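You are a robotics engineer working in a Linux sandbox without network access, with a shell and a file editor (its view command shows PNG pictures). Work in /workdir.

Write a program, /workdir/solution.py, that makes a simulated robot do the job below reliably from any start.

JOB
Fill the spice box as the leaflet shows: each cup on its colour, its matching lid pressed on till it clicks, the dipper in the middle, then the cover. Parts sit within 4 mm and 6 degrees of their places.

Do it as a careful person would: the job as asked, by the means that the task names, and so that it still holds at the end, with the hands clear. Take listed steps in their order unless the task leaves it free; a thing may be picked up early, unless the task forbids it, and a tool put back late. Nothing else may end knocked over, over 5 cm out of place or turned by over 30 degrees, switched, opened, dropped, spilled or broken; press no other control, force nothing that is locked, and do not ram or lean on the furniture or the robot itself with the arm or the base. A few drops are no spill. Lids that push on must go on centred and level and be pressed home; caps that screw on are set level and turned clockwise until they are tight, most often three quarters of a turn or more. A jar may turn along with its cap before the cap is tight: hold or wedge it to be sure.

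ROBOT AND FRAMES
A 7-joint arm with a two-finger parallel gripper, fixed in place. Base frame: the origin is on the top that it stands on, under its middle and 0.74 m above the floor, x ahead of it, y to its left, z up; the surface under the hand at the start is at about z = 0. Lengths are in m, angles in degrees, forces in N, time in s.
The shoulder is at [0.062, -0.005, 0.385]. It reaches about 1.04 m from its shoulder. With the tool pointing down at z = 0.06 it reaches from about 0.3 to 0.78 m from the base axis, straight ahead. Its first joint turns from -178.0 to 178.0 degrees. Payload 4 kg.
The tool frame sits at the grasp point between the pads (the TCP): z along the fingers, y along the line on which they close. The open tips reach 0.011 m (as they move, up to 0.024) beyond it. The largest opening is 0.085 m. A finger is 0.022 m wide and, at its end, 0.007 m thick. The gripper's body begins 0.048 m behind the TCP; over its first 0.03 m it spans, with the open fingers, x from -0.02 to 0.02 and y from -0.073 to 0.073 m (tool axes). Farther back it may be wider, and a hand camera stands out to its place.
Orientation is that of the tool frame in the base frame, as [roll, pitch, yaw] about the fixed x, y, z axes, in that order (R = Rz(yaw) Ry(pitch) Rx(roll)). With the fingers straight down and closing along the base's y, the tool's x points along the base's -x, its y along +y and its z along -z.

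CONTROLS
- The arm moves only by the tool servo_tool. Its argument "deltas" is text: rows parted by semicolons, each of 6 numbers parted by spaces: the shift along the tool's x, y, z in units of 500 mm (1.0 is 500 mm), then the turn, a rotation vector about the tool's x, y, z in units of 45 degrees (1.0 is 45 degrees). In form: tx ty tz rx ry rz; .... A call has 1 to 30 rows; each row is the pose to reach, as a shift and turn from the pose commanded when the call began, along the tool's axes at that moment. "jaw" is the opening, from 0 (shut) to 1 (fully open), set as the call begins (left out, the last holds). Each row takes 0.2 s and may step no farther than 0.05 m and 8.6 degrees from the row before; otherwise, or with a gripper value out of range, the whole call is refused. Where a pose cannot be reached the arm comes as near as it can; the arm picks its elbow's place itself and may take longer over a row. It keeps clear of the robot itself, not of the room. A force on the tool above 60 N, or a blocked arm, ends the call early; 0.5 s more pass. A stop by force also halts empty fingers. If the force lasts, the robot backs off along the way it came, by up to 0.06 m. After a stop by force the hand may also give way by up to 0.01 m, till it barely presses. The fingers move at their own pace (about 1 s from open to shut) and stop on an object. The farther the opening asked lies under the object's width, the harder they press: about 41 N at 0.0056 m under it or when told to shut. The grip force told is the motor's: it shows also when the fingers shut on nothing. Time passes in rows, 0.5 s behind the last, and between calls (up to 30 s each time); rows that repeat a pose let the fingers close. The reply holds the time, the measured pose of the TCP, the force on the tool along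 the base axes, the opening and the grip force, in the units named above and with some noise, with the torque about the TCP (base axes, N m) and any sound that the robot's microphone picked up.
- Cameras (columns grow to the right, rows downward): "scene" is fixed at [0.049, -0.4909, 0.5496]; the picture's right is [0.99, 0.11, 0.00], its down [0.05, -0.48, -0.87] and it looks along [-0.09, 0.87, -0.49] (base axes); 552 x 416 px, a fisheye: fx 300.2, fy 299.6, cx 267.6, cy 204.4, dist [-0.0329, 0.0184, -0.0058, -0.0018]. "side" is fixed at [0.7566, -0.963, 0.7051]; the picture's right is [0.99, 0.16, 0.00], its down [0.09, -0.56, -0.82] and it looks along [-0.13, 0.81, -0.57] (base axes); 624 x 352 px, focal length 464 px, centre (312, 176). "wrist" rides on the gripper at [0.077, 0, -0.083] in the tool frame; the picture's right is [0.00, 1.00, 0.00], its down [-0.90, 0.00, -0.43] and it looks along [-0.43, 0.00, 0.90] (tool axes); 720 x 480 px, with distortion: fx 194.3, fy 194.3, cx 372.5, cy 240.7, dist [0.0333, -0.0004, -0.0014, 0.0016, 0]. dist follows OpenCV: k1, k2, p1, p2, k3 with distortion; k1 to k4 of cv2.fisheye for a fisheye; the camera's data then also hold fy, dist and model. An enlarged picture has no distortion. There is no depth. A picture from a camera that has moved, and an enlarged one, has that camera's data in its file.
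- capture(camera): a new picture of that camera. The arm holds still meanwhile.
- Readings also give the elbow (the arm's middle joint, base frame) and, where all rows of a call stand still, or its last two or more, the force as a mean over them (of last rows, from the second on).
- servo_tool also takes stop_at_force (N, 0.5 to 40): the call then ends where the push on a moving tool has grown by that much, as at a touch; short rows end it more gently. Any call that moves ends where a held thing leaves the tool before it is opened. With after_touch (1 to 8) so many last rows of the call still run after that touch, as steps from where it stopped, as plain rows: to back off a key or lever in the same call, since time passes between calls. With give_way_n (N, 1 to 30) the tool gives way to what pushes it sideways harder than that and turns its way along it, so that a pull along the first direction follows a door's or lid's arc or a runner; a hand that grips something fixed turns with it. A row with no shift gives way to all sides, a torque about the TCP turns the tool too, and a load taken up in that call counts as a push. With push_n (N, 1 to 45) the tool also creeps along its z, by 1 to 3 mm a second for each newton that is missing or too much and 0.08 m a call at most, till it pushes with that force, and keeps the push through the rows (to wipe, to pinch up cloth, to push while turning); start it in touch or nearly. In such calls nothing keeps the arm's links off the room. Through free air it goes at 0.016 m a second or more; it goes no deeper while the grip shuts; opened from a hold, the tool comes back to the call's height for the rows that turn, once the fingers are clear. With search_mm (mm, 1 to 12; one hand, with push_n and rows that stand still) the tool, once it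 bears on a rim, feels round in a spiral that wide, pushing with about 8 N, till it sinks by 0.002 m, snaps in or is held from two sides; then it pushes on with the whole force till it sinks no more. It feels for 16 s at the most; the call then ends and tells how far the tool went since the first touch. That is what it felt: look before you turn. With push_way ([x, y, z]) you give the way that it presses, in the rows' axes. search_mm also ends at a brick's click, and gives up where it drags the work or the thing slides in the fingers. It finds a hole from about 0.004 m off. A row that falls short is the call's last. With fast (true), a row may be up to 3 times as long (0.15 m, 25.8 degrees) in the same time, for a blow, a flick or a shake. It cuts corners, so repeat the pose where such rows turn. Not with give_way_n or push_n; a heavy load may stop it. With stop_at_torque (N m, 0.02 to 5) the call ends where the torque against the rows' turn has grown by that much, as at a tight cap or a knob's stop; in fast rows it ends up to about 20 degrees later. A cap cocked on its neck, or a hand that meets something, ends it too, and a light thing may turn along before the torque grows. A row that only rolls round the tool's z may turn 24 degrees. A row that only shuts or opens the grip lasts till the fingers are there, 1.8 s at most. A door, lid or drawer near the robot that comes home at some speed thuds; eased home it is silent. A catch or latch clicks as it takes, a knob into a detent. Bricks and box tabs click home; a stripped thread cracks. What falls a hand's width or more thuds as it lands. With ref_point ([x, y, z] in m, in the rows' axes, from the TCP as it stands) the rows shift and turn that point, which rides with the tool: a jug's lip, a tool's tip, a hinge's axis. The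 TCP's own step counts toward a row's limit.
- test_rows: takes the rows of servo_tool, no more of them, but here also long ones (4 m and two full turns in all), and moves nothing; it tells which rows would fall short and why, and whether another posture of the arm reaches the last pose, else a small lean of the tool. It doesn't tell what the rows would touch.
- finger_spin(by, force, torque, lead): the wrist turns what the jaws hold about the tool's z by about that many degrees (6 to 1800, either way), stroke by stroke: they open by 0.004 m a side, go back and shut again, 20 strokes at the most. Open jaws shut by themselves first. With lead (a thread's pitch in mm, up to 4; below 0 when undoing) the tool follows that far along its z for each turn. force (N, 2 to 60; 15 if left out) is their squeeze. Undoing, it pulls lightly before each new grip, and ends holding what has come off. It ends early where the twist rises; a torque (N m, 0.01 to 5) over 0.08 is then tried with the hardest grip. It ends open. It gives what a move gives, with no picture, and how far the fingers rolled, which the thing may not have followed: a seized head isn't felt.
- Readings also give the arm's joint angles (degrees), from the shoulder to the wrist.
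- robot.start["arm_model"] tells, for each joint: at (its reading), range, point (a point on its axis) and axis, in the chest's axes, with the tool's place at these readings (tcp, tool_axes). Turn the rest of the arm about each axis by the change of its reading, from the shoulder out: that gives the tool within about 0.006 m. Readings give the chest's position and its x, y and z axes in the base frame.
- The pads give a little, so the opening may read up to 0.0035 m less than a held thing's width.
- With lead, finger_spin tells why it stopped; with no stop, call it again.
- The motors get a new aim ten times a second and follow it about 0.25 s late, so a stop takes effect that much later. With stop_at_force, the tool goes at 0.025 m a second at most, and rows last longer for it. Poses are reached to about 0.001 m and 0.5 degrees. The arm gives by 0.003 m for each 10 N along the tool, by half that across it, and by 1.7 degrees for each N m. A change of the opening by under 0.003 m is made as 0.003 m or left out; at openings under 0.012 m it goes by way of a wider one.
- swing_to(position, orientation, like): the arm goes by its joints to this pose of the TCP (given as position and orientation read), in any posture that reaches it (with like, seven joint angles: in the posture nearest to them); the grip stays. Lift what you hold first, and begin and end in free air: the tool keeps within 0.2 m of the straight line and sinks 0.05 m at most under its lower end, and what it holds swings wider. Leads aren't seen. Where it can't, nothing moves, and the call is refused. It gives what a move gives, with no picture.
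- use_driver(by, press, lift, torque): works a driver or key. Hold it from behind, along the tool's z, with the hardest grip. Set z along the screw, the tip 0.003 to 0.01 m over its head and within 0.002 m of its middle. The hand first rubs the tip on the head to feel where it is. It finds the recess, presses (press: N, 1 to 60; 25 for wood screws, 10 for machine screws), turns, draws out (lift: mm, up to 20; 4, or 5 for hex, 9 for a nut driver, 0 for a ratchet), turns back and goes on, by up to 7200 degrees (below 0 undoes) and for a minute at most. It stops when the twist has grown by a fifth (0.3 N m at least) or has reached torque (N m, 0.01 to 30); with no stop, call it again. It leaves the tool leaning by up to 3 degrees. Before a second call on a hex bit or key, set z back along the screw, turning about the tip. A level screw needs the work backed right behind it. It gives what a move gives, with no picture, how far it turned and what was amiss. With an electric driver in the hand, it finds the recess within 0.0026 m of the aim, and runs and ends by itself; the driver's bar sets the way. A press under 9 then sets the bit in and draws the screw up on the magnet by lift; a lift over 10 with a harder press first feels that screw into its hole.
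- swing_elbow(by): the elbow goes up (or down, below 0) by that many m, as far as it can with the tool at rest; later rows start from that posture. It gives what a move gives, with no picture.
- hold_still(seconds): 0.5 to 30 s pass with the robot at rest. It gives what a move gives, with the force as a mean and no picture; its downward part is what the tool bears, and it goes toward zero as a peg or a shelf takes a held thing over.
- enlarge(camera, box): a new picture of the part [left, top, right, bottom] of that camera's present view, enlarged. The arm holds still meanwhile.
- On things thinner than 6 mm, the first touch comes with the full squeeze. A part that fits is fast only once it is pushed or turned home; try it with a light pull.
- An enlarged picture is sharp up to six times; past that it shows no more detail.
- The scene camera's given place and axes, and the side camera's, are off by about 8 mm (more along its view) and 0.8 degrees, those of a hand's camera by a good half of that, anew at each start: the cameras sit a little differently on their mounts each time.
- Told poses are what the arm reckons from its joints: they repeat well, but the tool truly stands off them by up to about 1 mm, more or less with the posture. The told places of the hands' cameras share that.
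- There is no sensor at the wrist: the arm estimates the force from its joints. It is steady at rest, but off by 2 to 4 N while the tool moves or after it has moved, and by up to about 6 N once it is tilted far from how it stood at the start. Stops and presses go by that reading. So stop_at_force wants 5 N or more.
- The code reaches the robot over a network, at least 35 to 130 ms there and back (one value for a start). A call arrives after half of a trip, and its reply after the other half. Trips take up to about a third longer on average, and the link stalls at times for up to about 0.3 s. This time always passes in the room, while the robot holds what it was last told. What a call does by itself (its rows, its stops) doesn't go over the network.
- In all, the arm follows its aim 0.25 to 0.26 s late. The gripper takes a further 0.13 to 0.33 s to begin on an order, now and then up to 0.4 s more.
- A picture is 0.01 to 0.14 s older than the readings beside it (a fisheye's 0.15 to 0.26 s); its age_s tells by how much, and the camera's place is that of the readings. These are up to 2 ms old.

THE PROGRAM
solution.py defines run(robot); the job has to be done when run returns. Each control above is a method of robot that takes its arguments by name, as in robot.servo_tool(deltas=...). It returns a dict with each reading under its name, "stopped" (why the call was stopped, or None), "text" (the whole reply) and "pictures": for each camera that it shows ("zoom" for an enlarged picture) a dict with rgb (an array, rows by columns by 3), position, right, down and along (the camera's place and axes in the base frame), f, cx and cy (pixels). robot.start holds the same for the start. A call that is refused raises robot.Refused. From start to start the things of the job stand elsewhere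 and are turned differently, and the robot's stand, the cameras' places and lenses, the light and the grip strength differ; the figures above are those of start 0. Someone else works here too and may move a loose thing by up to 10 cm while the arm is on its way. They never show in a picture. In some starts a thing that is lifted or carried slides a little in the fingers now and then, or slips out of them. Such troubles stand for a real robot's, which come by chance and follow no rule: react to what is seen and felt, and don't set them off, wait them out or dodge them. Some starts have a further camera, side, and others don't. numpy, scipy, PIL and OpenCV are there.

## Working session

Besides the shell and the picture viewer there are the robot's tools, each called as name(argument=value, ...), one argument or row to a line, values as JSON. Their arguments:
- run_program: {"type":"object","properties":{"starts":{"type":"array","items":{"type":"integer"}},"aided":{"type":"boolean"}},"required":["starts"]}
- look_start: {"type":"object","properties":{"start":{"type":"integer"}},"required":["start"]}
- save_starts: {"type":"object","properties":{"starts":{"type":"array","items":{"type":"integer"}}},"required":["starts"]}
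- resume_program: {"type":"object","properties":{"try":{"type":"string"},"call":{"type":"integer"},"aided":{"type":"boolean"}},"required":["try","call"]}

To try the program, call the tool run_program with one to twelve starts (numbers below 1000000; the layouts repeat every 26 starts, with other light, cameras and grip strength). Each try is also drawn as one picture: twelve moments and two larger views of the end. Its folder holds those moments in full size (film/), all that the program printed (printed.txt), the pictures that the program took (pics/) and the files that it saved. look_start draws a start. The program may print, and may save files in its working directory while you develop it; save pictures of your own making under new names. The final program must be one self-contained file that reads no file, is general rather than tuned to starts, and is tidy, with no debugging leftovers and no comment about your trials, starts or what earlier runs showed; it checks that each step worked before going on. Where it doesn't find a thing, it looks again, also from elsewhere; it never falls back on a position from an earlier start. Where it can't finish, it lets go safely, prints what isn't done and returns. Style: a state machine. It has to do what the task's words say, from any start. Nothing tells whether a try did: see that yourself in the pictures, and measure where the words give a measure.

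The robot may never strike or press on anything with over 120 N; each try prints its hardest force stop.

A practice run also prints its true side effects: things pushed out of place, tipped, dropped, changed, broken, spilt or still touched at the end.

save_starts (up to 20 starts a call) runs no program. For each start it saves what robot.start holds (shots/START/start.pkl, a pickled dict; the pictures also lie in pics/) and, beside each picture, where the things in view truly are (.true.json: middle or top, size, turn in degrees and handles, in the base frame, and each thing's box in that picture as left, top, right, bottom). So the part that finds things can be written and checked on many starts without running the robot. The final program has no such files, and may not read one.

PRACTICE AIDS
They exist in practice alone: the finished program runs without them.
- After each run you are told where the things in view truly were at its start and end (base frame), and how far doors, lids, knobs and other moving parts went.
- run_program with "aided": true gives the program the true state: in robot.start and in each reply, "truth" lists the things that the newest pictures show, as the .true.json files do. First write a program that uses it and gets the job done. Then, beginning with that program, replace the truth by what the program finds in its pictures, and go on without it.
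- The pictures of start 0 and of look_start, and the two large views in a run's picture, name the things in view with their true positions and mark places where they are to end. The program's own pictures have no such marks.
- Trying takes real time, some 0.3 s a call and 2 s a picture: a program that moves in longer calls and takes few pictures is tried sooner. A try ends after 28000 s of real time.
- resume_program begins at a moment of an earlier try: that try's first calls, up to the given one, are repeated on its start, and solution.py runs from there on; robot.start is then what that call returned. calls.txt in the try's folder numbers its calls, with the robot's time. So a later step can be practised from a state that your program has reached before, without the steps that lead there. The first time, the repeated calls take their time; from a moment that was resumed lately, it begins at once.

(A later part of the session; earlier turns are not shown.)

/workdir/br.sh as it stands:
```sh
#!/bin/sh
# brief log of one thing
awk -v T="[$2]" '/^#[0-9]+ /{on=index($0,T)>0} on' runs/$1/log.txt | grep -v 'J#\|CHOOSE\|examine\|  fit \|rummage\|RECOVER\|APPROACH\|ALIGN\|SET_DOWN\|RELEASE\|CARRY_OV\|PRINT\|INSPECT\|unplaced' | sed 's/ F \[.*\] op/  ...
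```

```bash
cd /workdir; cat src/h_job.py
```

```text
# ---------------------------------------------------------------------------------------------
# The job
# ---------------------------------------------------------------------------------------------

WHOLE_VIEW = (0, 0, 720, 480)
RINGS = ((0.36, 15, (80, 27, -27, -80)), (0.43, 35, (55, 18, -18, -55)), (0.38, 25, (70, 35, 0, -35, -70)))
TILES = (((-0.11, -0.1), (-0.13, 0.09), (-0.39, 0.09), (-0.38, -0.08)), ((-0.25, 0.0), (0.05, 0.1), (0.06, -0.14)),
         ((-0.25, -0.2), (-0.55, 0.0), (0.33, 0.1), (0.33, -0.12)))
TABLE = patch([0.35, 0.0], 0.85, 0.008, BOARD_TOP)
TABLE = TABLE[(norm(TABLE) > 0.2) & (norm(TABLE) < 1.0) & (TABLE[:, 0] > -0.15)]
SEARCH_STEP = 0.18                # between the spots at which a lost thing is sought
ASLANT = 0.5 * heading(ALL_ROUND) - UP      # seen along these ways, a thing stands out from what is under it
TOUCH = 8.0                       # N
PRESSES = ((18.0, 0.001), (30.0, 0.0015), (40.0, 0.002), (40.0, 0.003))     # N, and m a row
SQUEEZE = 0.007                   # the jaws are told to shut this far under a thing's width
ENTRY = 0.016                     # above its place, a thing is lowered slowly from here on
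MAX_TRIES = 12                    # for each thing; a stopover counts as one


class Job:
    """The state machine. Each state does one step, checks it and gives the next state."""

    def __init__(self, robot):
        self.robot, self.arm, self.room = robot, Arm(robot), Room()
        self.eye = Eye(self.arm)
        self.thing = self.room.box          # what the present step is about
        self.grasp = self.goal = None
        self.holding = self.stopover = False
        self.in_doubt = False               # whether the box and what is in it are due to be inspected
        self.overviews, self.rings = [], []
        self.views = []                     # close pictures of the thing
        self.searches = []                  # the points that were looked at, each with the pose it was seen from
        self.shunned = []                   # poses in which a grip failed

    def run(self):
        state = self.survey
        while state is not None:
            try:
                state = state()
            except (Trouble, self.robot.Refused) as trouble:
                print(f'{self.thing.name}: {trouble}')
                self.thing.tries += 1
                state = self.recover if self.thing.tries < MAX_TRIES else self.give_up
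        undone = [thing.name for thing in self.room.parts if not thing.placed]
        print(f'Not done: {", ".join(undone)}.' if undone else 'The spice box is filled and covered.')

    # Moving

    def move(self, goal, *onward, opening=None):
        """Go to the goal by a clear way, and straight on through further poses."""
        points = hand_points(max(self.arm.opening, opening or 0.0))
        if self.holding:
            points = np.vstack([points, carry(inverse(self.grasp.tool), self.thing.shape.skin)])
        held = self.thing if self.holding else None
        self.arm.go(*route(self.room, self.arm.aim, self.arm.twist, goal, points, held), *onward, opening=opening)

    def straighten(self):
        """Bring the arm back to its plain posture if the wrist has flipped over or the elbow has sunk aside."""
        joints = self.arm.joints
        if abs(joints[4]) > 110:            # flipping back moves the hand least where it is in line with the forearm
            side = 0.0 if self.room.board.pose is None else bearing(self.room.on_board(-0.25, 0.0) - SHOULDER)
            twist = np.copysign(90.0, joints[4])
            self.move(hand_pose(0.5 * heading(side) + [SHOULDER[0], 0.0, 0.5], side, 55) @ spin(-twist))
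            self.arm.repose([side, 10, 0, 100, 0, 10, twist])
        elif abs(joints[2]) > 40:
            self.arm.raise_elbow()

    def held_pose(self):
        return self.arm.pose @ inverse(self.grasp.tool)

    def shortfall(self):
        return self.held_pose()[2, 3] - self.goal[2, 3]

    def lift(self):
        """Take the held thing straight up till it passes over the others."""
        lowest = carry(self.held_pose(), self.thing.shape.skin)[:, 2].min()
        self.arm.go(raised(self.arm.aim, max(self.room.carrying_height(self.thing) - lowest, 0.0)), step=0.02)

    def hover(self):
        """The tool's pose with the held thing over its goal, as high as it is carried."""
        return raised(self.goal, max(self.room.carrying_height(self.thing) - self.goal[2, 3], 0.02)) @ self.grasp.tool

    def let_go(self):
        self.arm.jaws(self.grasp.width + LOOSE)
        self.holding, self.arm.aim = False, self.arm.pose
        self.arm.go(backed(self.arm.aim), step=0.02)

    def lower_and_let_go(self):
        self.arm.feel(raised(self.arm.aim, -self.arm.aim[2, 3]), TOUCH, step=0.004)
        self.thing.pose = self.held_pose()
        self.let_go()

    # Looking

    def view(self, point, radius, distance, seen_from=(), along=None):
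        """Go where the point can be seen from this far, and take a picture."""
        self.straighten()
        self.move(viewpoint(self.room, self.eye, self.arm.aim, point, distance, seen_from, along), opening=FULL_OPENING)
        return self.eye.look(point, radius)

    def new_view(self, point, radius, distance, along=None):
        """Like view, from another side than the last times."""
        earlier = [tool for at, tool in self.searches if norm(at - point) < 0.05]
        shot = self.view(point, radius, distance, earlier[-3:], along)
        self.searches.append((point, shot.tool))
        return shot

    def side_view(self, seen_from=()):
        """A close picture of the part: facing the handle of a standing dipper, or an end of a lying cup."""
        thing, along = self.thing, None
        if thing.shape is DIPPER and tilt(thing.pose) < 45:
            along = np.outer([0.3], thing.pose[:3, 0]) - UP
        elif thing.shape is CUP and abs(tilt(thing.pose) - 90) < 25 and not self.views:
            along = np.outer([0.7, -0.7], axis(thing.pose)) - UP
        return self.view(thing.middle, thing.shape.radius + 0.015, 0.2, seen_from, along)

    def look_at_thing(self):
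        return self.eye.look(self.thing.middle, self.thing.shape.radius + 0.015)

    def scan(self, name, finder):
        """Take overviews, ring by ring round the robot, till the finder is sure of its thing."""
        while True:
            pose, share = finder([shot.without([]) for shot in self.overviews])
            if share > SURE:
                return pose
            if not self.rings:
                raise Trouble(f'the {name} is not to be seen')
            reach, lean, bearings = self.rings.pop(0)
            for side in np.copysign(1.0, self.arm.aim[1, 3]) * np.array(bearings):
                self.move(hand_pose(reach * heading(side) + [SHOULDER[0], 0.0, 0.35], side, lean), opening=FULL_OPENING)
                self.overviews.append(self.eye.enlarge(WHOLE_VIEW))

    def study_box(self, shots, distance):
        """Add three pictures of the box from unlike sides, and calibrate the camera on all of them."""
        box = self.room.box
        shots += [self.new_view(box.middle, 0.135, distance) for _ in range(3)]
        box.pose = calibrate(self.eye, box.pose, shots)

    def measure_box(self, shot):
        """See where the box is, if that is about where it was."""
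        room = self.room
        shot = shot.without(room.known(but=room.box))
        pose, share = polish(BOX, seeds_round(BOX, room.box.pose, 0.006, 0.001, around(3, 1)), [shot], SLIDES_AND_SPINS)
        if share > SURE:
            room.move_box(pose)
        return share > SURE

    def measure_cup(self, cup, shot):
        pose, share = polish(CUP, seeds_round(CUP, cup.pose, 0.004, 0.001), [shot], SLIDES)
        found = share > SURE and has_its_colour(cup, pose, shot)
        if found:
            cup.pose = pose
        return found

    def measure_held(self):
        """See how the thing sits in the fingers. False if it isn't there."""
        self.thing.pose = self.held_pose()
        shot = self.look_at_thing()
        pose, share = find_held(self.thing.shape, self.grasp, shot)
        if share > SURE:
            self.thing.pose, self.grasp = pose, replace(self.grasp, tool=inverse(pose) @ shot.tool)
        return share > SURE

    def measure_thing(self, shots):
        room, thing = self.room, self.thing
        shots = [room.unhidden(thing, shot) for shot in shots]
        pose = recognise(thing, shots, room.levels_at(thing.middle, thing.shape))
        if pose is None:
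            thing.lose()
            raise Trouble('it is not where it was')
        thing.pose = pose

    # The states

    def survey(self):
        """Find the box, calibrate the camera on it, and find what stands round it."""
        room, shots = self.room, []
        self.overviews, self.rings = [], list(RINGS)
        room.box.pose = self.scan('box', lambda views: find_box(TABLE, views))
        self.study_box(shots, 0.42)
        beside = TABLE[norm(TABLE - origin(room.box.pose)) > 0.2]
        room.cover.pose = self.scan('cover', lambda views: find_cover(beside, views))
        room.board.pose = self.scan('board', lambda views: find_board(room.box, room.cover, views))
        room.leaflet.pose = self.scan('leaflet', lambda views: find_leaflet(room.board.pose, views))
        self.study_box(shots, 0.24)
        room.box.pose = turned_by_colours(room, room.box.pose, [shot.without([]) for shot in shots[3:]])
        self.overviews = []
        return self.list_parts

    def list_parts(self):
        """Find the loose cups, lids and the dipper, looking farther afield for what is missing."""
        room, shots = self.room, []
        places = carry(room.board.pose, grid(around(0.66, 0.004), around(0.3, 0.004), [0.0]))
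        for tiles in TILES:
            wanted = [thing for thing in room.parts if thing.pose is None]
            if wanted:
                shots += [self.new_view(room.on_board(*tile), 0.19, 0.38) for tile in tiles]
                take_stock(room, wanted, places, shots)
        return self.choose_part

    def choose_part(self):
        """Go on with a missing part, else the first one not in its place; one that keeps failing waits its turn."""
        room = self.room
        undone = [thing for thing in room.parts if not thing.placed]
        if not undone:
            return self.finish
        due = [thing for thing in undone if thing.pose is None or thing.shape is undone[0].shape]
        self.thing, self.views = min(due, key=lambda thing: (thing.tries // 3, thing.pose is not None)), []
        if self.thing.tries >= MAX_TRIES:
            return self.give_up
        if self.thing.pose is None:
            return self.seek
        if self.in_doubt and not any(thing.pose is None or room.is_over_box(thing) for thing in undone):
            return self.inspect
        return self.approach

    def inspect(self):
        """Measure the box, and see that all that was put in it is still in its place."""
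        room = self.room
        shot = self.new_view(room.box.middle, 0.125, 0.22)
        if not self.measure_box(shot):
            return self.seek_box
        for part in [lid if lid.placed else cup for cup, lid in zip(room.cups, room.lids)] + [room.dipper]:
            if part.placed:
                pose = recognise(part, [shot], room.levels_at(part.middle, part.shape))
                part.pose = part.pose if pose is None else pose
                part.placed = pose is not None and room.in_place(part)
        self.in_doubt = False
        return self.choose_part

    def approach(self):
        """Choose a grasp, stand off from it and make sure of the part's pose and colour."""
        room, thing = self.room, self.thing
        if room.in_place(thing):
            self.views = [self.side_view()]
            return self.check
        self.grasp = plan_grasp(room, thing, self.arm.aim, self.shunned)
        stand_offs = [backed(thing.pose @ self.grasp.tool)] if self.grasp else []
        there = any(norm(origin(way)) < 0.03 and norm(turn_of(way)) < 20
                    for way in (inverse(self.arm.aim) @ pose for pose in stand_offs))
        plain = self.grasp and thing.shape.round and room.stands_flat(thing) and not thing.tries
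        to_take = (1 if plain else 2) - len(self.views)
        if to_take < 0 and not self.grasp:
            raise Trouble('there is no way to grip it')
        if to_take < 0 or (to_take == 0 and there):
            return self.grip
        if to_take == 2 or not self.grasp or (there and self.views):
            self.views.append(self.side_view(stand_offs + [shot.tool for shot in self.views[-1:]]))
        else:
            self.straighten()
            self.move(stand_offs[0], opening=self.grasp.opening)
            self.views.append(self.look_at_thing())
        self.measure_thing(self.views[-2:])
        return self.approach

    def grip(self):
        """Go down round the part, ready to stop at a touch, and shut the jaws on it."""
        tool = self.thing.pose @ self.grasp.tool
        self.shunned.append(tool)
        self.move(backed(tool), backed(tool, 0.052), backed(tool, 0.035), opening=self.grasp.opening)
        if self.arm.feel(tool, TOUCH, step=0.004) and norm(origin(self.arm.pose) - origin(tool)) > 0.002:
            raise Trouble('the fingers touched something')
        self.arm.jaws(self.grasp.width - SQUEEZE)
        if not self.arm.grips(self.grasp.width):
            raise Trouble('the jaws did not shut on it as they should')
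        self.holding, self.shunned, self.thing.clicked = True, [], False
        return self.carry_over

    def carry_over(self):
        """Take the part to over its place, or to a stopover if this grasp won't do there."""
        if self.thing is self.room.cover and self.in_doubt:
            return self.put_aside
        self.lift()
        self.goal, self.stopover = plan_landing(self.room, self.thing, self.grasp, self.arm.aim)
        hover = self.hover()
        aside = shifted(hover, -0.03 * heading(yaw_and_lean(hover)[0]))     # from here the cup shows beside its lid
        self.move(aside if self.thing.shape is LID and np.isfinite(strain(aside)) else hover)
        return self.align

    def align(self):
        """Measure the place and then the part in the fingers, and bring the one over the other."""
        room, thing = self.room, self.thing
        thing.pose = self.held_pose()
        if not self.stopover and thing is not room.cover:
            target = room.cups[thing.colour] if thing.shape is LID else room.box
            shot = self.eye.look(target.middle, target.shape.radius + 0.01)
            if not (self.measure_box(shot) if target is room.box else self.measure_cup(target, shot.without([thing]))):
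                return self.seek_box
        if not self.measure_held():
            raise Trouble('it is not to be seen in the fingers')
        self.goal, stopover = plan_landing(room, thing, self.grasp, self.arm.aim)
        if stopover != self.stopover:
            return self.carry_over
        hover, entry = self.hover(), raised(self.goal, ENTRY) @ self.grasp.tool
        self.move(hover, *np.linspace(hover, entry, 5) if thing is not room.cover else [])
        return self.set_down

    def set_down(self):
        """Lower the part till it bears, and tell from the height whether it went in."""
        tool = self.goal @ self.grasp.tool
        self.arm.heard = ''
        self.in_doubt |= self.thing.shape in (DIPPER, COVER) and not self.stopover
        touched = self.thing is self.room.cover and self.arm.feel(raised(tool, ENTRY), TOUCH, step=0.004)
        if not (touched or self.arm.feel(raised(tool, -0.012), TOUCH) or self.stopover):
            raise Trouble('it met nothing to stand on')
        to_press = self.thing.shape is LID and not self.stopover
        allowed = 0.0055 if to_press else 0.0035
        if self.shortfall() > allowed:      # it may have slid down in the fingers
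            self.measure_held()
        if allowed < self.shortfall() < ENTRY - 0.001:
            self.arm.feel_round(10.0, 0.003)
        if self.shortfall() > allowed:
            raise Trouble(f'it bears {1000 * self.shortfall():.0f} mm too high')
        return self.press if to_press else self.release

    def press(self):
        """Press the lid straight down, harder each time, till it clicks."""
        for force, step in PRESSES:
            start = self.arm.aim
            if not self.arm.feel(raised(start, -0.012 - force * GIVE), force, step):
                self.arm.follow([start])
            if 'snap' in self.arm.heard or 'click' in self.arm.heard:
                self.thing.clicked = True
                return self.release
        raise Trouble('it does not click')

    def release(self):
        self.thing.pose = self.goal
        self.let_go()
        if self.stopover:
            self.thing.tries += 1
            return self.choose_part
        self.views = [self.side_view() if self.thing is self.room.dipper else self.look_at_thing()]
        return self.check

    def check(self):
        """See that the part is in its place. If it seems not to be, the box may have shifted under it."""
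        room, thing = self.room, self.thing
        self.measure_thing(self.views)
        if not room.in_place(thing) and thing is not room.cover:
            if not self.measure_box(self.new_view(room.box.middle, 0.125, 0.22)):
                return self.seek_box
        if not room.in_place(thing):
            raise Trouble('it does not sit as it should')
        thing.placed = True
        return self.choose_part

    def recover(self):
        """After any trouble: get clear, and go on from what the hand turns out to hold."""
        if self.thing is self.room.box:
            return self.survey
        if self.holding and self.thing.clicked:
            return self.release
        if self.holding and self.arm.grips(self.grasp.width):
            self.lift()
            self.straighten()
            return self.carry_over if self.measure_held() else self.put_aside
        if self.holding:
            self.holding, self.in_doubt, self.thing.pose = False, True, self.held_pose()
            self.thing.lose()
        if self.grasp and self.room.clearance(self.arm.pose, hand_points(self.arm.opening)) < 0.02:
            self.let_go()
        return self.choose_part

    def put_aside(self):
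        """Set the part down at a free spot, however it sits in the fingers, to begin anew with it."""
        self.lift()
        self.goal, _ = plan_landing(self.room, self.thing, self.grasp, self.arm.aim, aside=True)
        self.move(self.hover())
        self.lower_and_let_go()
        return self.choose_part

    def seek(self):
        """Look for the part round where it went missing, and then ever farther from there."""
        room, thing = self.room, self.thing
        known, radius = room.known() + [room.board], thing.shape.radius
        last = room.on_board(*TILES[1][0]) if thing.lost_at is None else thing.lost_at
        spots = np.vstack([[*last[:2], 0.03], room.box.middle, patch(last, 0.6, SEARCH_STEP, 0.03)])
        spots = spots[(room.fixed_gap(spots) > 0.0) & (norm(spots) < 1.0) & (spots[:, 0] > -0.15)]
        for middle in spots[np.argsort(norm(spots - last))][:9 + 4 * thing.tries]:
            with suppress(Trouble):
                wide = self.new_view(middle, 0.14 + radius, 0.35, ASLANT).besides(known)
                for lead in rummage(room, thing, middle, wide)[:3]:
                    close = self.view(thing.shape.middle(lead), 0.03 + radius, 0.2 + radius, [wide.tool], ASLANT)
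                    thing.pose = confirm(room, thing, lead, [wide, close.besides(known)])
                    if thing.pose is not None:
                        return self.choose_part
        thing.tries += 2
        raise Trouble('it is not to be seen')

    def seek_box(self):
        """Find the box anew, with all that is in it."""
        room = self.room
        room.box.tries += 1
        if room.box.tries > MAX_TRIES:
            return self.give_up
        if self.holding:
            self.move(max((raised(self.arm.aim, by) for by in (0.0, 0.04, 0.08, 0.12)),
                          key=lambda tool: tool[2, 3] * np.isfinite(strain(tool))))
            self.thing.pose = self.held_pose()
            shot = self.eye.look(room.box.middle, 0.23).without([self.thing])
        else:
            shot = self.new_view(room.box.middle, 0.23, 0.35)
        pose, share = find_filled_box(room, shot)
        before, self.in_doubt = room.box.middle, True
        if share > SURE:
            room.move_box(turned_by_colours(room, pose, [shot]))
        if self.holding:
            return self.carry_over if norm(room.box.middle - before) > 0.004 else self.put_aside
        if share < SURE:
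            raise Trouble('the box is not to be seen')
        return self.choose_part

    def finish(self):
        """Take the hand well clear."""
        with suppress(self.robot.Refused):
            self.arm.follow([raised(self.arm.aim, 0.08)], opening=FULL_OPENING)

    def give_up(self):
        """Set down what the hand holds, at a free spot if it gets there, and take the hand clear."""
        for way_out in (self.release if self.thing.clicked else self.put_aside, self.lower_and_let_go):
            if self.holding:
                with suppress(Trouble, self.robot.Refused):
                    way_out()
        return self.finish


def run(robot):
    Job(robot).run()
```

```bash
cd /workdir; cat src/f_find.py
```

```text
# ---------------------------------------------------------------------------------------------
# Finding things
# ---------------------------------------------------------------------------------------------

SURE = 0.42                       # the share of its edges from which on a thing counts as seen
FAINT = 0.6                       # the board's and the leaflet's long edges are borne out only this well
LIKELY, CERTAIN = 0.36, 0.43      # the merits from which on a lead to a lost thing is followed up, and believed
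KNOB_SHOWS = 0.25                 # the share of a knob's edges that tells a lid from a cup
TINTS = np.array([(0.28, -0.9, 0.1), (0.8, -0.3, -0.1), (0.03, -0.1, 0.15), (-0.3, -0.75, -0.3), (0.1, -0.15, -0.7)])
TINT_RANGE = ([-0.4, -0.9, -0.7], [0.8, 0.0, 0.15])
SLIDES, SLIDES_AND_SPINS = freedoms((1, 1, 0), (0, 0, 0)), freedoms((1, 1, 0), (0, 0, 1))
RIM = Shape(np.vstack([circle(0.107, 0.0, PAINT, 48), circle(0.107, 0.0115, OUTLINE, 72)]), np.zeros((0, 3)), [],
            hub=0.01, radius=0.11)
KNOB = Shape(LID.edges[LID.edges[:, 2] > 0.02], LID.walls, [], hub=0.024, radius=0.012)
HANDLE = Shape(handle_edges(), np.zeros((0, 3)), [], hub=0.04, radius=0.025, round=False)


def patch(middle, reach, step, height):
    """Points of a level square grid."""
    return grid(middle[0] + around(reach, step), middle[1] + around(reach, step), [height])


def peaks(places, scores, apart, count):
    """The best places, no two of them nearer than apart."""
    found = []
    while len(found) < count and scores.max(initial=0.0) > 0:
        found.append(places[scores.argmax()])
        scores = np.where(norm(places - found[-1]) < apart, 0.0, scores)
    return found


def likely_places(shape, places, shots, blur, count):
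    """Where the upright shape looks most like what one of the pictures shows."""
    scores = np.zeros(len(places))
    for shot in shots:
        inside = np.flatnonzero(shot.frames(places + shape.hub * UP))
        if len(inside):
            scores[inside] = np.maximum(scores[inside], match(shape, frame(places[inside]), [shot], blur))
    return peaks(places, scores, 0.6 * shape.radius, count)


def fit(shape, seeds, shots, freedom, blur):
    """The shape's best pose near the seeds, and the share of its edges that the pictures bear out."""
    shots = [shot for shot in shots if shot.frames(carry(seeds[0], shape.edges[:, :3])).mean() > 0.4]
    if not shots:
        return seeds[0], 0.0
    spread = np.where(np.abs(freedom[:, :3]).any(1, keepdims=True), blur / 0.002, min(1.0, 0.1 / shape.radius))
    return refine(shape, search(shape, seeds, shots, freedom * spread, blur), shots, freedom)


def seeds_round(shape, pose, reach, step, yaws=(0.0,)):
    """The pose, shifted about on the level and spun by each of the yaws."""
    return nudged(shape, pose, grid(around(reach, step), around(reach, step), [0], [0], [0], yaws))


def best_of(fits):
    return max(fits, key=lambda found: found[1], default=(None, 0.0))


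def polish(shape, seeds, shots, freedom, keep=12):
    """Like fit, but from many starts: edges that run close together make for false fits near the true one."""
    likely = np.argsort(-match(shape, seeds, shots, 0.001))[:keep]
    best = best_of(refine(shape, pose, shots, freedom) for pose in seeds[likely])
    steps = 0.7 * np.vstack([freedom, -freedom]) * np.repeat([1.0, 0.04 / shape.radius], 3)
    while True:
        beside = best_of(refine(shape, pose, shots, freedom, (0.001, 0.0008, 0.0008))
                         for pose in nudged(shape, best[0], steps))
        if beside[1] < best[1] + 0.004:
            return best
        best = beside


def find_box(places, shots):
    """The box, up to a fifth of a turn, from the one picture that shows it best."""
    return best_of(fit(BOX, seeds_round(BOX, frame(place), 0.008, 0.004, np.arange(0, 72, 6)), [shot],
                       SLIDES_AND_SPINS, 0.003)
                   for shot in shots for place in likely_places(RIM, places, [shot], 0.005, 6))


def find_cover(places, shots):
    return best_of(fit(COVER, seeds_round(COVER, frame(place), 0.012, 0.004), [shot], SLIDES, 0.003)
                   for shot in shots for place in likely_places(COVER, places, [shot], 0.005, 3))


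def slid_to_ends(board, shots):
    """The board's pose, slid along its length to where the pictures show its colour, not the table's."""
    along, across = around(0.7, 0.005), np.append(around(0.12, 0.02), [-0.16, -0.17, -0.18])
    points = carry(board, grid(along, across, [BOARD_TOP])).reshape(len(along), -1, 3)
    on_board, amid = np.abs(across) < BOARD_HALF[1], np.abs(along)[:, None] < 0.25
    wood = np.zeros(len(along))
    for shot in shots:
        shows, tints = shot.shows(points), shot.tints(points)[..., :2]
        samples = [tints[shows & amid & side] for side in (on_board, ~on_board)]
        if min(map(len, samples)) > 30:
            inside, outside = (np.median(some, 0) for some in samples)
            wood += np.sum(shows * on_board * np.sign(norm(tints - outside) - norm(tints - inside)), axis=1)
    slides = around(0.25, 0.005)
    return board @ frame([slides[np.argmax((np.abs(along - slides[:, None]) < BOARD_HALF[0]) @ wood)], 0.0, 0.0])


def find_board(box, cover, shots):
    """The board that the box and the cover stand on, with its y away from the robot."""
    shots = [shot.without([box, cover]) for shot in shots]
    along = origin(cover.pose) - origin(box.pose)
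    yaw = bearing(along * np.sign(np.cross(along, origin(box.pose))[2]))
    seeds = shifted(spin(yaw + around(44, 2))[:, None], origin(box.pose) * [1, 1, 0])
    seeds = (seeds @ frame(grid(around(0.16, 0.04), around(0.136, 0.008), [0]))).reshape(-1, 4, 4)
    seeds = seeds[np.abs(carry(inverse(seeds), origin(cover.pose)[None])[:, 0, 1]) < BOARD_HALF[1]]
    rough = slid_to_ends(fit(BOARD, seeds, shots, SLIDES_AND_SPINS, 0.005)[0], shots)
    pose, share = fit(BOARD, rough @ frame(grid(around(0.02, 0.004), [0], [0])), shots, SLIDES_AND_SPINS, 0.002)
    return pose, share / FAINT


def find_leaflet(board, shots):
    seeds = board @ nudged(LEAFLET, frame(), grid(around(0.2, 0.01), 0.3 + around(0.07, 0.007), [0], [0], [0],
                                                  around(14, 2)))
    seeds = seeds[np.argsort(norm(origin(seeds) - origin(seeds).mean(0)))]
    pose, share = fit(LEAFLET, seeds, shots, SLIDES_AND_SPINS, 0.005)
    return pose, share / FAINT


def calibrate(eye, box, shots):
    """Set the eye's mount so that all pictures put the box in the same place, and give that place."""
    marks = np.array([SEAT_CIRCLE * heading(b) + BOX.hub * UP for b in SEAT_BEARINGS])
    freedom = freedoms(turns=(0.3, 0.3, 1))
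    for reach in (0.021, 0.003):
        seeds = seeds_round(BOX, box, reach, 0.003, around(3, 3))
        fits = [(shot, *best_of(fit(BOX, raised(seeds, height), [shot], freedom, 0.0015)
                                for height in around(0.014, 0.007))) for shot in shots]
        sightings = [(shot, shot.pixels(carry(polish(BOX, pose[None], [shot], freedom)[0], marks)))
                     for shot, pose, share in fits if share > SURE]

        def unpack(guess):
            mount = eye.told_mount @ shifted(turn(guess[3:6] * 0.5), guess[:3] * 0.005)
            return mount, nudged(BOX, box, 10 * guess[6:] @ SLIDES_AND_SPINS)

        def misses(guess):
            mount, pose = unpack(guess)
            return np.hstack([(shot.pixels(carry(pose, marks), shot.tool @ mount) - seen).ravel()
                              / (0.0005 * shot.scale(origin(box))) for shot, seen in sightings] + [guess])

        solved = least_squares(misses, np.zeros(9), loss='soft_l1')
        if len(sightings) < 3 or np.median(np.abs(solved.fun)) > 3.0:
            raise Trouble('the pictures of the box do not agree')
        eye.mount, box = unpack(solved.x)
    eye.calibrated = True
    return box


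def colour_misfits(paint, pose, shots, aslant=45):
    """How unlike each of the five colours these painted points look; None if too few show, at most this aslant."""
    points, normals = carry(pose, paint[:, :3]), paint[:, 3:] @ pose[:3, :3].T
    seen = [shot.shows(points) & (angle_between(normals, origin(shot.pose) - points) < aslant) for shot in shots]
    tints = np.vstack([shot.tints(points[some]) for shot, some in zip(shots, seen)])
    return norm(np.clip(np.median(tints, 0), *TINT_RANGE) - TINTS) if len(tints) >= 3 else None


def has_its_colour(thing, pose, shot):
    misfits = None if thing.colour is None else colour_misfits(thing.shape.paint, pose, [shot])
    return misfits is None or misfits[thing.colour] < misfits.min() + 0.25


def turned_by_colours(room, box, shots):
    """The box's pose, turned by as many fifths of a turn as makes its colours fit."""
    def misfit(pose):
        total = 0.0
        for cup, lid, seat in zip(room.cups, room.lids, SEAT_BEARINGS):
            paint = LID.paint if lid.placed else CUP.paint if cup.placed else disc(0.017, 0.0)
            height = BOX_FLOOR + LID_ON_CUP * lid.placed
            misfits = colour_misfits(paint, pose @ frame(SEAT_CIRCLE * heading(seat) + height * UP), shots)
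            total += 0.5 if misfits is None else misfits[cup.colour]
        return total

    return min(box @ spin(SEAT_BEARINGS - SEAT_BEARINGS[0]), key=misfit)


def find_filled_box(room, shot):
    """The box near where it was, known by its rim and by the cups and lids that it holds."""
    edges = [BOX.edges[norm(BOX.edges[:, :2]) > 0.095]]
    for cup, lid in zip(room.cups, room.lids):
        seat = SEAT_CIRCLE * heading(SEAT_BEARINGS[cup.colour])
        if cup.placed:
            edges.append(circle(0.0264, BOX_FLOOR + LID_ON_CUP + 0.0084, CREASE, 66, at=seat[:2]) if lid.placed
                         else circle(0.0246, BOX_FLOOR + 0.0417, CREASE, 66, at=seat[:2]))
        else:
            edges.append(BOX.edges[norm((BOX.edges[:, :3] - seat)[:, :2]) < 0.03])
    filled = Shape(np.vstack(edges), BOX.walls, BOX.solids, BOX.hub, BOX.radius, round=False)
    places = likely_places(RIM, patch(origin(room.box.pose), 0.14, 0.005, BOARD_TOP), [shot], 0.004, 3)
    return best_of(fit(filled, seeds_round(filled, frame(place), 0.006, 0.003, np.arange(0, 360, 5)), [shot],
                       SLIDES_AND_SPINS, 0.002) for place in places)


def find_held(shape, grasp, shot):
    """The thing between the pads, where it may have slid and swung since it was gripped."""
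    pads = frame((fingertip(grasp.width) - 0.005) * UP)
    slides = grid(around(0.01, 0.002), [0.0], around(0.014, 0.002), around(27, 3))
    seeds = shot.tool @ pads @ shifted(pitch(slides[:, 3]), slides[:, :3]) @ inverse(grasp.tool @ pads)
    freedom = freedoms((1, 0.4, 1), (0.3, 0.6, 0 if shape.round else 0.6))
    freedom = (freedom.reshape(-1, 3) @ shot.tool[:3, :3].T).reshape(-1, 6)
    slight = (norm(slides[:, :3]) < 0.003) & (np.abs(slides[:, 3]) < 4)
    (pose, share), slid = (polish(shape, some, [shot], freedom, 25) for some in (seeds[slight], seeds[~slight]))
    if slid[1] > share + 0.02:
        pose, share = slid
    return twinned(pose, shot.tool @ inverse(grasp.tool)) if shape.round else pose, share


def settled(shape, pose, shot, levels):
    """The pose moved along the line of sight till the thing rests on a level, unless it is well above."""
    sight = unit(shape.middle(pose) - origin(shot.pose))
    drop = min(np.array(levels) - carry(pose, shape.skin)[:, 2].min(), key=abs)
    return shifted(pose, sight * drop / sight[2]) if drop > -0.015 else pose


def brass(points, shot):
    """From 0 to 1, how deep a yellow the picture shows at these points."""
    red, blue, _ = np.moveaxis(shot.tints(points), -1, 0)
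    return np.clip((-0.45 - blue) / 0.4, 0.0, 1.0) * (np.abs(red - 0.35) < 0.33) * shot.shows(points)


def brass_round(hubs, shot):
    """Above 0 where there is enough brass round a point for the dipper's bowl to be there."""
    return brass(hubs[:, None] + disc(0.009, 0.0)[:, :3], shot).mean(1) - 0.3


def judged(shape, shots, pose, share):
    """A fit; for the dipper, marked down unless its handle is borne out too, for its bowl says little of its turn."""
    if shape is DIPPER:
        face = carry(pose, grid([HANDLE_OFFSET], [-0.001, 0.001], np.linspace(0.025, 0.058, 12)))
        share *= (0.6 + 0.15 * np.mean([brass(face, shot) for shot in shots])
                  + 0.35 * match(HANDLE, pose[None], shots, 0.0003)[0])
    return pose, share


def openness(cup, shot):
    """From -1 to 1, how plainly a cup in this pose shows the line where its spice meets the far wall."""
    eye = carry(inverse(cup), origin(shot.pose)[None])[0] - CUP.hub * UP
    far_wall = 0.0243 * heading(bearing(eye) + 180 + np.linspace(-48, 48, 48))
    points = carry(cup, far_wall + np.multiply.outer(SPICE_LEVEL + around(0.0025, 0.0005), UP)[:, None])
    if not (12 < angle_between(eye, UP) < 66 and shot.shows(points).all()):
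        return 0.0
    shades = np.log(sample(shot.smooth, shot.pixels(points))).reshape(len(points), 4, -1, 3).mean(2)
    return np.clip(np.log(np.median(norm(shades[2:] - shades[:-2]).max(0)) / 0.022 + 1e-6), -1.0, 1.0)


def right_way_up(thing, pose, shots):
    """A cup's outside looks the same end for end: the open end is told by the spice in it."""
    was = UP if thing.pose is None else axis(thing.pose)
    ways = [pose, pose @ shifted(pitch(180.0), 0.0425 * UP)][:1 + (thing.shape is CUP)]
    return max(ways, key=lambda way: sum(openness(way, shot) for shot in shots) + 0.1 * axis(way) @ was)


def attitudes(shape, yaws, lean, rolls):
    """Poses with the shape's hub at the origin: rolled about its axis, which leans toward each of the yaws."""
    ways = grid(yaws, [lean], rolls)
    return spin(ways[:, 0]) @ pitch(ways[:, 1]) @ spin(ways[:, 2]) @ frame(-shape.hub * UP)


def examine(shape, hub, shots, levels, hunch=None):
    """The shape with its hub about there: standing on one of the levels if it fits so, else leaning or lying.

    Gives its pose and the share of its edges that the pictures bear out.
    """
    def seeds(places, *way):
        return shifted(attitudes(shape, *way)[:, None], places).reshape(-1, 4, 4)

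    def best(fits):
        return best_of(judged(shape, shots, *found) for found in fits)

    rolls = np.zeros(1) if shape.round else np.arange(0, 360, 10)
    sight, places = hub - origin(shots[-1].pose), patch(hub, 0.009, 0.0015, hub[2])
    standing = best(polish(shape, seeds(places + sight * (level + shape.hub - hub[2]) / sight[2], [0], 0, some),
                           shots, SLIDES if shape.round else SLIDES_AND_SPINS, 8 if shape.round else 3)
                    for level in levels for some in np.array_split(rolls, min(len(rolls), 9)))
    ways = [([0], 0)] + [([yaw], 18) for yaw in range(0, 360, 60)]
    ways += [(yaw + around(15, 15), lean) for yaw in range(0, 360, 45) for lean in (88, 110) if shape is DIPPER]
    places = patch(hub, 0.009, 0.003 if shape.round else 0.0045, hub[2])
    rough = best(fit(shape, seeds(places, *way, rolls[::2]), shots, freedoms(), 0.0015) for way in ways)[0]
    pose, share = best([polish(shape, rough[None], shots, freedoms())])
    if hunch is not None:           # that it has turned over is believed only if it fits clearly better so
        kept = best([polish(shape, hunch[None], shots, freedoms())])
        if kept[1] > share - 0.1 * (angle_between(axis(kept[0]), axis(pose)) > 60):
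            pose, share = kept
    unlike = tilt(pose) > UPRIGHT or abs(pose[2, 3] - standing[0][2, 3]) > 0.005
    return standing if standing[1] > share - (0.05 if unlike else 0.15) else (pose, share)


def knob_share(pose, shots):
    """How well the pictures bear out the knob of a lid in this pose."""
    return refine(KNOB, pose, shots, SLIDES * 0.1, reaches=(0.001,))[1]


def recognise(thing, shots, levels):
    """The thing's pose from close by; None unless the last picture shows it about where it was."""
    shape = thing.shape
    pose = examine(shape, thing.middle, shots, levels, thing.pose)[0]
    if thing.lost_at is not None:
        pose = right_way_up(thing, pose, shots)
    share = refine(shape, pose, shots[-1:], 0.5 * SLIDES)[1]
    if share < SURE or not has_its_colour(thing, pose, shots[-1]):
        return None
    return twinned(pose, thing.pose) if shape.round else pose


def plainest_view(point, shots):
    """The picture that shows all round the point, and is the nearest to looking from a little aside."""
    return min(shots, key=lambda shot: abs(angle_between(origin(shot.pose) - point, UP) - 20)
               + 200 * np.mean(~shot.shows(point + disc(0.045, 0.0)[:, :3])))


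@dataclass(eq=False)
class Sighting:
    shape: Shape
    pose: np.ndarray
    doubts: np.ndarray            # for each colour; under 0 it may be so
    knob: float

    def is_near(self, point):
        return norm((self.shape.middle(self.pose) - point)[:2]) < 0.03


def spot(room, shape, places, shots):
    """All that looks like this shape round the places on the table, but for the known things."""
    places = places[room.gap(places + 0.03 * UP) > 0.006] + BOARD_TOP / 2 * UP
    if shape is DIPPER:
        hubs = places + shape.hub * UP
        hubs = peaks(hubs, np.max([brass_round(hubs, shot.without(room.known())) for shot in shots], axis=0), 0.025, 4)
    else:
        hubs = [place + shape.hub * UP for place in likely_places(shape, places, shots, 0.003, 18)]
    for hub in hubs:
        shot, levels = plainest_view(hub, shots), room.levels_at(hub, shape)
        pose, share = examine(shape, hub, [shot], levels)
        pose = settled(shape, pose, shot, levels)
        misfits = np.zeros(1) if shape is DIPPER else colour_misfits(shape.paint, pose, [shot])
        if share > SURE - 0.05 and misfits is not None:
            sighting = Sighting(shape, pose, misfits - share, knob_share(pose, [shot]) if shape is LID else 0.0)
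            if not any(sighting.is_near(other.middle) for other in room.known()):
                yield sighting


def identify(things, sightings):
    """Share the sightings out among the things. From afar a cup and a lid look alike but for the knob."""
    def doubt(thing, sighting, group):
        knob = max(other.knob for other in group) - KNOB_SHOWS
        credit = {LID: knob, CUP: -knob, DIPPER: 0.0}[thing.shape]
        if sighting.shape is not thing.shape or credit < -0.07:
            return 0.0
        return min(sighting.doubts[thing.colour or 0] - 2 * min(credit, 0.1), 0.0)

    groups = []                   # each holds the sightings at one spot
    while sightings:
        best = min(sightings, key=lambda one: one.doubts.min() - one.knob)
        groups.append([one for one in sightings if one.is_near(best.shape.middle(best.pose))])
        sightings = [one for one in sightings if one not in groups[-1]]
    costs = [[min(doubt(thing, one, group) for one in group) for thing in things] for group in groups]
    for row, column in zip(*linear_sum_assignment(np.reshape(costs, (len(groups), len(things))))):
        if costs[row][column] < 0:
            things[column].pose = min(groups[row], key=lambda one: doubt(things[column], one, groups[row])).pose


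def take_stock(room, things, places, shots):
    """Seek these cups, lids and the dipper round the places, and note where they are."""
    for shapes in ((LID, CUP), (DIPPER,)):
        wanted = [thing for thing in things if thing.shape in shapes]
        if wanted:
            identify(wanted, [sighting for shape in shapes for sighting in spot(room, shape, places, shots)])


def merit(thing, pose, shot):
    """How far the picture bears out the thing in this pose, colour and all."""
    misfits = None if thing.colour is None else colour_misfits(thing.shape.paint, pose, [shot], 62)
    misfit = 0.0 if misfits is None else 2 * misfits[thing.colour] - misfits.min()
    share = trace(thing.shape, pose[None], [shot], 0.0007)[0]
    return judged(thing.shape, [shot], pose, share)[1] - 0.4 * max(misfit - 0.4, 0.0)


def home_in(thing, seeds, shots):
    """The thing's best pose near the seeds, whichever way it lies."""
    sight = unit(thing.shape.middle(seeds[0]) - origin(shots[-1].pose))
    pose = search(thing.shape, seeds, shots, np.vstack([freedoms((1, 1, 0)), [*0.008 * sight, 0, 0, 0]]), 0.0025, trace)
    return right_way_up(thing, refine(thing.shape, pose, shots, freedoms())[0], shots)


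def rummage(room, thing, middle, shot):
    """Poses in which the picture may show a thing that has fallen about there, however it lies; the best first."""
    shape = thing.shape
    blur = np.clip(shape.solids[0][0] / 9, 0.002, 0.005)
    ways = np.vstack([attitudes(shape, np.linspace(0, 360, 1 + int(24 * np.sin(np.radians(lean))), endpoint=False),
                                lean, [0] if shape.round else range(0, 360, 30))
                      for lean in ((0, 12, 24, 36) if shape is COVER else (0, 20, 45, 70, 90, 112, 135, 157, 180))])
    hubs = np.vstack([patch(middle, 0.22, 1.8 * blur, height) for height in np.arange(0.022, 0.16, 0.03)])
    gap = room.gap(hubs - max(shape.hub - 0.03, 0.0) * UP)
    hubs = hubs[(gap > -0.02) & (gap < 0.04) & shot.shows(hubs)]
    hubs = hubs[brass_round(hubs, shot) > 0] if shape is DIPPER else hubs
    if not len(hubs):
        return []
    scores = np.array([trace(shape, shifted(way, hubs), [shot], blur) for way in ways])
    sights, leads = unit(hubs - origin(shot.pose)), []
    for sight in peaks(sights, scores.max(0), 1.4 * shape.radius, 12):
        near = np.flatnonzero(norm(sights - sight) < 1.4 * shape.radius)
        way, hub = np.unravel_index(np.argsort(-scores[:, near], axis=None)[:60], (len(ways), len(near)))
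        pose = home_in(thing, shifted(ways[way], hubs[near[hub]]), [shot])
        leads.append((merit(thing, pose, shot), pose))
    return [pose for worth, pose in sorted(leads, key=lambda lead: -lead[0]) if worth > LIKELY]


def confirm(room, thing, lead, shots):
    """The thing's pose if a second picture bears out the lead from the first, and it can rest there; else None."""
    shape = thing.shape
    leans = grid([0], [0], [0], around(15, 15), around(15, 15), [0] if shape.round else around(30, 30))
    depths = np.outer(around(0.04, 0.002), unit(shape.middle(lead) - origin(shots[0].pose)))
    pose = home_in(thing, shifted(nudged(shape, lead, leans)[:, None], depths).reshape(-1, 4, 4), shots)
    plain = examine(shape, shape.middle(pose), shots, room.levels_at(origin(pose), shape), pose)[0]
    worth, pose = max(((merit(thing, one, shots[-1]), one) for one in (right_way_up(thing, plain, shots), pose)),
                      key=lambda found: found[0] + 0.05 * (tilt(found[1]) < 0.1))
    body = carry(pose, shape.bodies[0])
    fits = body[:, 2].min() > -0.005 and room.fixed_gap(body.mean(0)[None])[0] > -0.005
    return pose if fits and worth > CERTAIN and room.gap(carry(pose, shape.skin)).min() < 0.01 else None
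```

```bash
cd /workdir; ./br.sh 024_start45 "white cup" 140 | head -90
```

```text
 plan_grasp w50+18 lean 0 pick twist 2 lean [0. 0. 0.]
 white cup [392.9 539. 12. ] t0.0 ERR [-1.1 -0. 0. ] t0 y89.0 
 plan_grasp w50+18 lean 0 pick twist 2 lean [0. 0. 0.]
 white cup [392.9 539. 12. ] t0.0 ERR [-1.1 -0. 0. ] t0 y89.0 
#109 1167s t=293 GRIP [white cup]
 #110 [393.4 539.2 84.3] op 68.5 0.1 
 #111 [392.9 538.1 49.4] op 68.5 0.0 8.0
 #112 [393. 538.3 49.8] op 49.6 31.7 
 plan_landing [320.6 342. 24. ] t0 stopover False twist 22
DROP white cup 3 9
 !! Trouble('forced drop')
#115 1217s t=306 SEEK [white cup]
 confirm [282.9 429.9 36.8] t89 truth [([0.305, 0.434, 0.037], 90, 0)]
 white cup [282.9 429.9 36.8] t88.9 ERR [-1.6 0. 0.2] t90 y102.0 
 plan_grasp w50+18 lean 54 pick twist -36 lean [ 0. 34.9 0. ]
 white cup [282.7 429.5 37.6] t89.6 ERR [-1.8 -0.1 0.7] t90 y102.0 
 plan_grasp w50+18 lean 48 pick twist 146 lean [ -0. -41.6 0. ]
 white cup [283.8 429.7 36. ] t88.6 ERR [-0.7 0.1 -0.5] t90 y102.0 
 plan_grasp w50+18 lean 48 pick twist 146 lean [ -0. -40.6 0. ]
 white cup [283.8 429.7 36. ] t88.6 ERR [-0.7 0.1 -0.5] t90 y102.0 
#126 1390s t=349 GRIP [white cup]
 #127 [344.8 442.4 73.8] op 68.5 0.1 
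 #128 [321.9 437.7 47.1] op 68.5 0.1 8.0
 #129 [322.1 437.8 47.4] op 49.9 31.5 
 plan_landing [320.6 341.8 24. ] t0 stopover False twist 44
 find_held [319.8 342.3 89.1] t1.8 y-45 share 0.59 slid [-0.7 -0.1 1.2] turn [ 0.1 1.8 -0.1]
 plan_landing [320.4 342.8 24. ] t0 stopover False twist 44
 #136 [315.2 352.6 62.6] op 49.9 31.7 8.0 
 short -0.9 lateral [ 0.6 -0.4]
 #137 [315.1 353. 62.4] op 61.7 0.1 
 #138 [287.5 399.5 108.1] op 61.7 0.0 
#139 1506s t=375 CHECK [white cup]
 white cup [319.4 345.3 24. ] t0.0 ERR [-1.6 1.3 -0. ] t180 y33.0 goal [320.4 342.8 24. ] y-44.7
 plan_grasp w50+18 lean 0 pick twist 22 lean [0. 0. 0.]
 white cup [319.1 344. 24. ] t0.0 ERR [-1.9 -0. -0. ] t180 y33.0 
#239 2543s t=615 CHECK [white cup]
 !! Trouble('it does not sit as it should')
 plan_grasp w50+18 lean 12 pick twist 12 lean [-0. 5.5 0. ]
 white cup [313.6 345.3 26.9] t10.7 ERR [-3.6 0.3 2.5] t180 y33.0 
 plan_grasp w50+18 lean 6 pick twist -65 lean [-0. 4.7 0. ]
 white cup [320.5 344. 66.5] t180.0 ERR [-0.5 -0. 0.5] t180 y33.0 
 plan_grasp w50+18 lean 180 pick twist -69 lean [0. 0. 0.]
 white cup [320.5 344. 66.5] t180.0 ERR [-0.5 -0. 0.5] t180 y33.0 
#245 2587s t=626 GRIP [white cup]
 #246 [320.4 344.2 96.2] op 68.5 0.1 
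 #247 [320.9 343.4 61.9] op 68.5 0.1 8.0
 #248 [320.8 343.7 62.2] op 49.9 31.7 
 plan_landing [214.1 465.7 54. ] t180 stopover True twist -20
 find_held [213.2 464.9 105.6] t179.8 y-97 share 0.65 slid [-1.1 -0.2 1.6] turn [-0. 0.2 -0. ]
 plan_landing [214. 465.6 54.1] t180 stopover True twist -21
 #253 [214.7 466.5 50. ] op 49.9 31.9 8.0 
 short -0.8 lateral [-0.2 0.1]
 #254 [214.7 466.6 50. ] op 61.7 0.2 
 #255 [215.1 466.5 119.9] op 61.7 0.1 
 plan_grasp w50+18 lean 132 pick twist -53 lean [ 0. -48.2 0. ]
 white cup [214.6 466.8 54.5] t180.0 ERR [-0.4 0.8 0.5] t180 y100.0 
 plan_grasp w50+18 lean 132 pick twist 93 lean [ -0. -48. 0.]
 white cup [214.8 466.3 53.3] t179.6 ERR [-0.1 0.4 -0.7] t180 y100.0 
 plan_grasp w50+18 lean 132 pick twist 93 lean [ -0.4 -48. 0. ]
 white cup [214.8 466.3 53.3] t179.6 ERR [-0.1 0.4 -0.7] t180 y100.0 
#259 2779s t=675 GRIP [white cup]
 #260 [241.6 439. 66.5] op 68.5 0.0 
 #261 [223.1 457.6 42.8] op 68.5 0.0 8.0
 #262 [223.4 457.5 43. ] op 49.3 31.3 
 plan_landing [176.2 478.3 37. ] t90 stopover True twist 64
 find_held [177.2 478.1 105.9] t88.3 y-110 share 0.53 slid [ 0. -0. 1.9] turn [ 0.2 -1.7 0.3]
 plan_landing [176.2 478.3 36.8] t90 stopover True twist 65
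 #267 [184.6 475.6 49.9] op 49.3 24.5 8.0 
 short -0.2 lateral [-0.2 0.2]
 #268 [184.6 475.5 49.8] op 61.1 0.0 
 #269 [141.9 489.1 103.3] op 61.1 0.0 
 plan_grasp w50+18 lean 42 pick twist 115 lean [ 0. -48. 0.]
 white cup [177.6 480.2 30.9] t87.5 ERR [ 3.5 -1.4 -5.2] t90 y72.0 
 plan_grasp w50+18 lean 42 pick twist 114 lean [ -0. -45.5 0. ]
 !! Trouble('it is not where it was')
#273 2918s t=711 SEEK [white cup]
 confirm [213.5 467.2 35.4] t89 truth [([0.194, 0.475, 0.037], 90, 0)]
 white cup [213.5 467.2 35.4] t89.3 ERR [-0.4 -1. -1.3] t90 y72.0 
 plan_grasp w50+18 lean 42 pick twist -119 lean [ 0. -47.3 0. ]
 white cup [213.9 467.8 37. ] t89.5 ERR [-0.1 -0.7 0.2] t90 y72.0 
 plan_grasp w50+18 lean 42 pick twist -118 lean [ 0. -47.5 0. ]
 white cup [213.4 468.1 36.1] t88.8 ERR [-0.5 -0.2 -0.4] t90 y72.0 
 plan_grasp w50+18 lean 42 pick twist -119 lean [ -0. -46.8 0. ]
 white cup [213.4 468.1 36.1] t88.8 ERR [-0.5 -0.2 -0.4] t90 y72.0 
#283 3057s t=749 GRIP [white cup]
 #284 [151.9 488.3 69.5] op 68.5 0.1 
 #285 [175.1 480.4 45.6] op 68.5 0.1 8.0
 #286 [174.9 480.1 46.8] op 49.6 31.5 
 plan_landing [320.4 342.6 24. ] t0 stopover False twist 29
 find_held [320.3 341.7 106.4] t0.8 y90 share 0.60 slid [-0.5 -0.4 1. ] turn [-0.3 -0.6 0.2]
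```

```bash
cd /workdir; ./br.sh 024_start45 "white cup" 140 | sed -n '90,120p'; cat t29.py; cat dev.py
```

```text
 find_held [320.3 341.7 106.4] t0.8 y90 share 0.60 slid [-0.5 -0.4 1. ] turn [-0.3 -0.6 0.2]
 plan_landing [320.7 342.9 24. ] t0 stopover False twist 19
 #293 [322.8 353.5 64.4] op 49.6 31.1 8.0 
 short 0.0 lateral [0.1 0.6]
 #294 [322.8 353.5 64.3] op 61.7 0.1 
 #295 [329.9 398.3 117.3] op 61.7 0.0 
#296 3183s t=776 CHECK [white cup]
 white cup [321.1 344.4 24. ] t0.0 ERR [-0.9 1.4 -0. ] t180 y-130.0 goal [320.7 342.9 24. ] y75.1
from dev import *
C=load(); ims=[]
for run,calls in [(a.split(':')[0],[int(x) for x in a.split(':')[1].split(',')]) for a in sys.argv[1:]]:
    for e in events(C,run):
        if e.call in calls:
            s=shot_of(C,e); room,th=room_of(C,e)
            ims.append(label(draw(C,s,[(th.shape,th.pose,(255,0,255))] if th.pose is not None else [],crop=(th.middle+[0,0,0.015],0.05),size=400),f'{run} #{e.call} {e.state}'))
sheet(ims,3,'v/a.png')
import json,numpy as np,cv2,pickle,glob,types,time,sys
def load(parts='abcdefgh'):
    src=''.join(open(f).read() for f in sorted(glob.glob('/workdir/src/*.py')) if f.split('/')[-1][0] in parts)
    import os; open(f'/workdir/core.{os.getpid()}','w').write(src); os.replace(f'/workdir/core.{os.getpid()}','/workdir/core.py')
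    import importlib; sys.path.insert(0,'/workdir'); import core; return importlib.reload(core)
def draw(C,shot,items,crop=None,size=None):
    im=shot.rgb[...,::-1].copy(); k=1
    if crop is not None:
        c=shot.pixels(crop[0]); h=crop[1]*shot.scale(crop[0]); k=size/(2*h)
        M=np.array([[k,0,size/2-k*c[0]],[0,k,size/2-k*c[1]]]); im=cv2.warpAffine(im,M,(size,size),flags=cv2.INTER_CUBIC)
    else: M=np.array([[1,0,0],[0,1,0.]])
    for shape,pose,col in items:
        px,n,w=(a[0] for a in shape.project(pose[None],shot)); cl=C.sample(shot.clear,px)
        for p,ww,c in zip(px@M[:,:2].T+M[:,2],w,cl):
            if ww>0.3 and np.abs(p).max()<3000: cv2.circle(im,(int(p[0]*16),int(p[1]*16)),16,col if c>0.99 else (128,128,128),-1,cv2.LINE_AA,4)
    return im
def sheet(ims,cols,out):
    h=max(i.shape[0] for i in ims); w=max(i.shape[1] for i in ims); rows=(len(ims)+cols-1)//cols
    S=np.zeros((rows*h,cols*w,3),np.uint8)
    for k,i in enumerate(ims): S[k//cols*h:k//cols*h+i.shape[0],k%cols*w:k%cols*w+i.shape[1]]=i
    cv2.imwrite(out,S)
def label(im,t): cv2.putText(im,t,(3,14),0,0.45,(0,0,0),3); cv2.putText(im,t,(3,14),0,0.45,(0,255,255),1); return im
def fake_eye(C,start):
    robot=types.SimpleNamespace(start=start); arm=C.Arm(robot); return C.Eye(arm)
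def survey(C,path):
    D=pickle.load(open(path,'rb')); eye=fake_eye(C,D['start'])
    S={}
    for r in D['log']: S.setdefault(r['what'],[]).append(C.Shot(eye,r['pic'],C.camera_pose(r['pic'])@C.inverse(eye.told_mount),r['opening']))
    T={k:C.shifted(C.spin(float(t['yaw'])),[*t['centre'][:2],t['foot_top_z'][0]]) for k,t in D['truth'].items() if 'foot_top_z' in t}
    return eye,S,T,D['truth']
def err(C,p,t,per=360):
    if p is None: return 'None'
    return '%s %.1f'%(((p-t)[:3,3]*1000).round(1),(C.bearing(p[:3,0])-C.bearing(t[:3,0])+per/2)%per-per/2)
NAMES={'yellow cup':'turmeric cup','red cup':'chilli cup','white cup':'salt cup','green cup':'cardamom cup','black cup':'pepper cup','dipper':'brass dipper','cover':'spice box cover','box':'spice box',**{f'{c} lid':f'{c} knobbed lid' for c in('yellow','red','white','green','black')}}
def centre(C,t): return C.origin(t.pose)+C.axis(t.pose)*max(s[2] for s in t.shape.solids)/2
def events(C,run):
    D=pickle.load(open(f'/workdir/runs/{run}/events.pkl','rb')); out=[]
    files=sorted(glob.glob(f'/workdir/runs/{run}/pics/*_zoom.png'),key=lambda f:int(f.split('/')[-1].split('_')[0]))
    files=files[-len(D['ev']):]
    for e,f in zip(D['ev'],files):
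        e=types.SimpleNamespace(**e); e.file=f; j=json.load(open(f[:-3]+'json')); assert abs(j['f']-e.pic['f'])<0.2,(f,e.call); e.start=D['start']; out.append(e)
    return out
def shot_of(C,e,error=None):
    eye=fake_eye(C,e.start); eye.mount=eye.told_mount@(e.error if error is None else error); eye.calibrated=e.cal
    tool=e.tool if hasattr(e,'tool') else C.frame(e.pic['position'],C.Rotation.from_matrix(np.column_stack([e.pic[k] for k in('right','down','along')])).as_matrix())@C.inverse(eye.told_mount)
    return C.Shot(eye,dict(e.pic,rgb=cv2.imread(e.file)[...,::-1].copy()),tool,e.opening)
def room_of(C,e):
    room=C.Room()
    for t in [room.box,room.board,room.leaflet]+room.parts: t.pose,t.placed=e.poses[t.name]
    return room,next(t for t in [room.box]+room.parts if t.name==e.thing)
```

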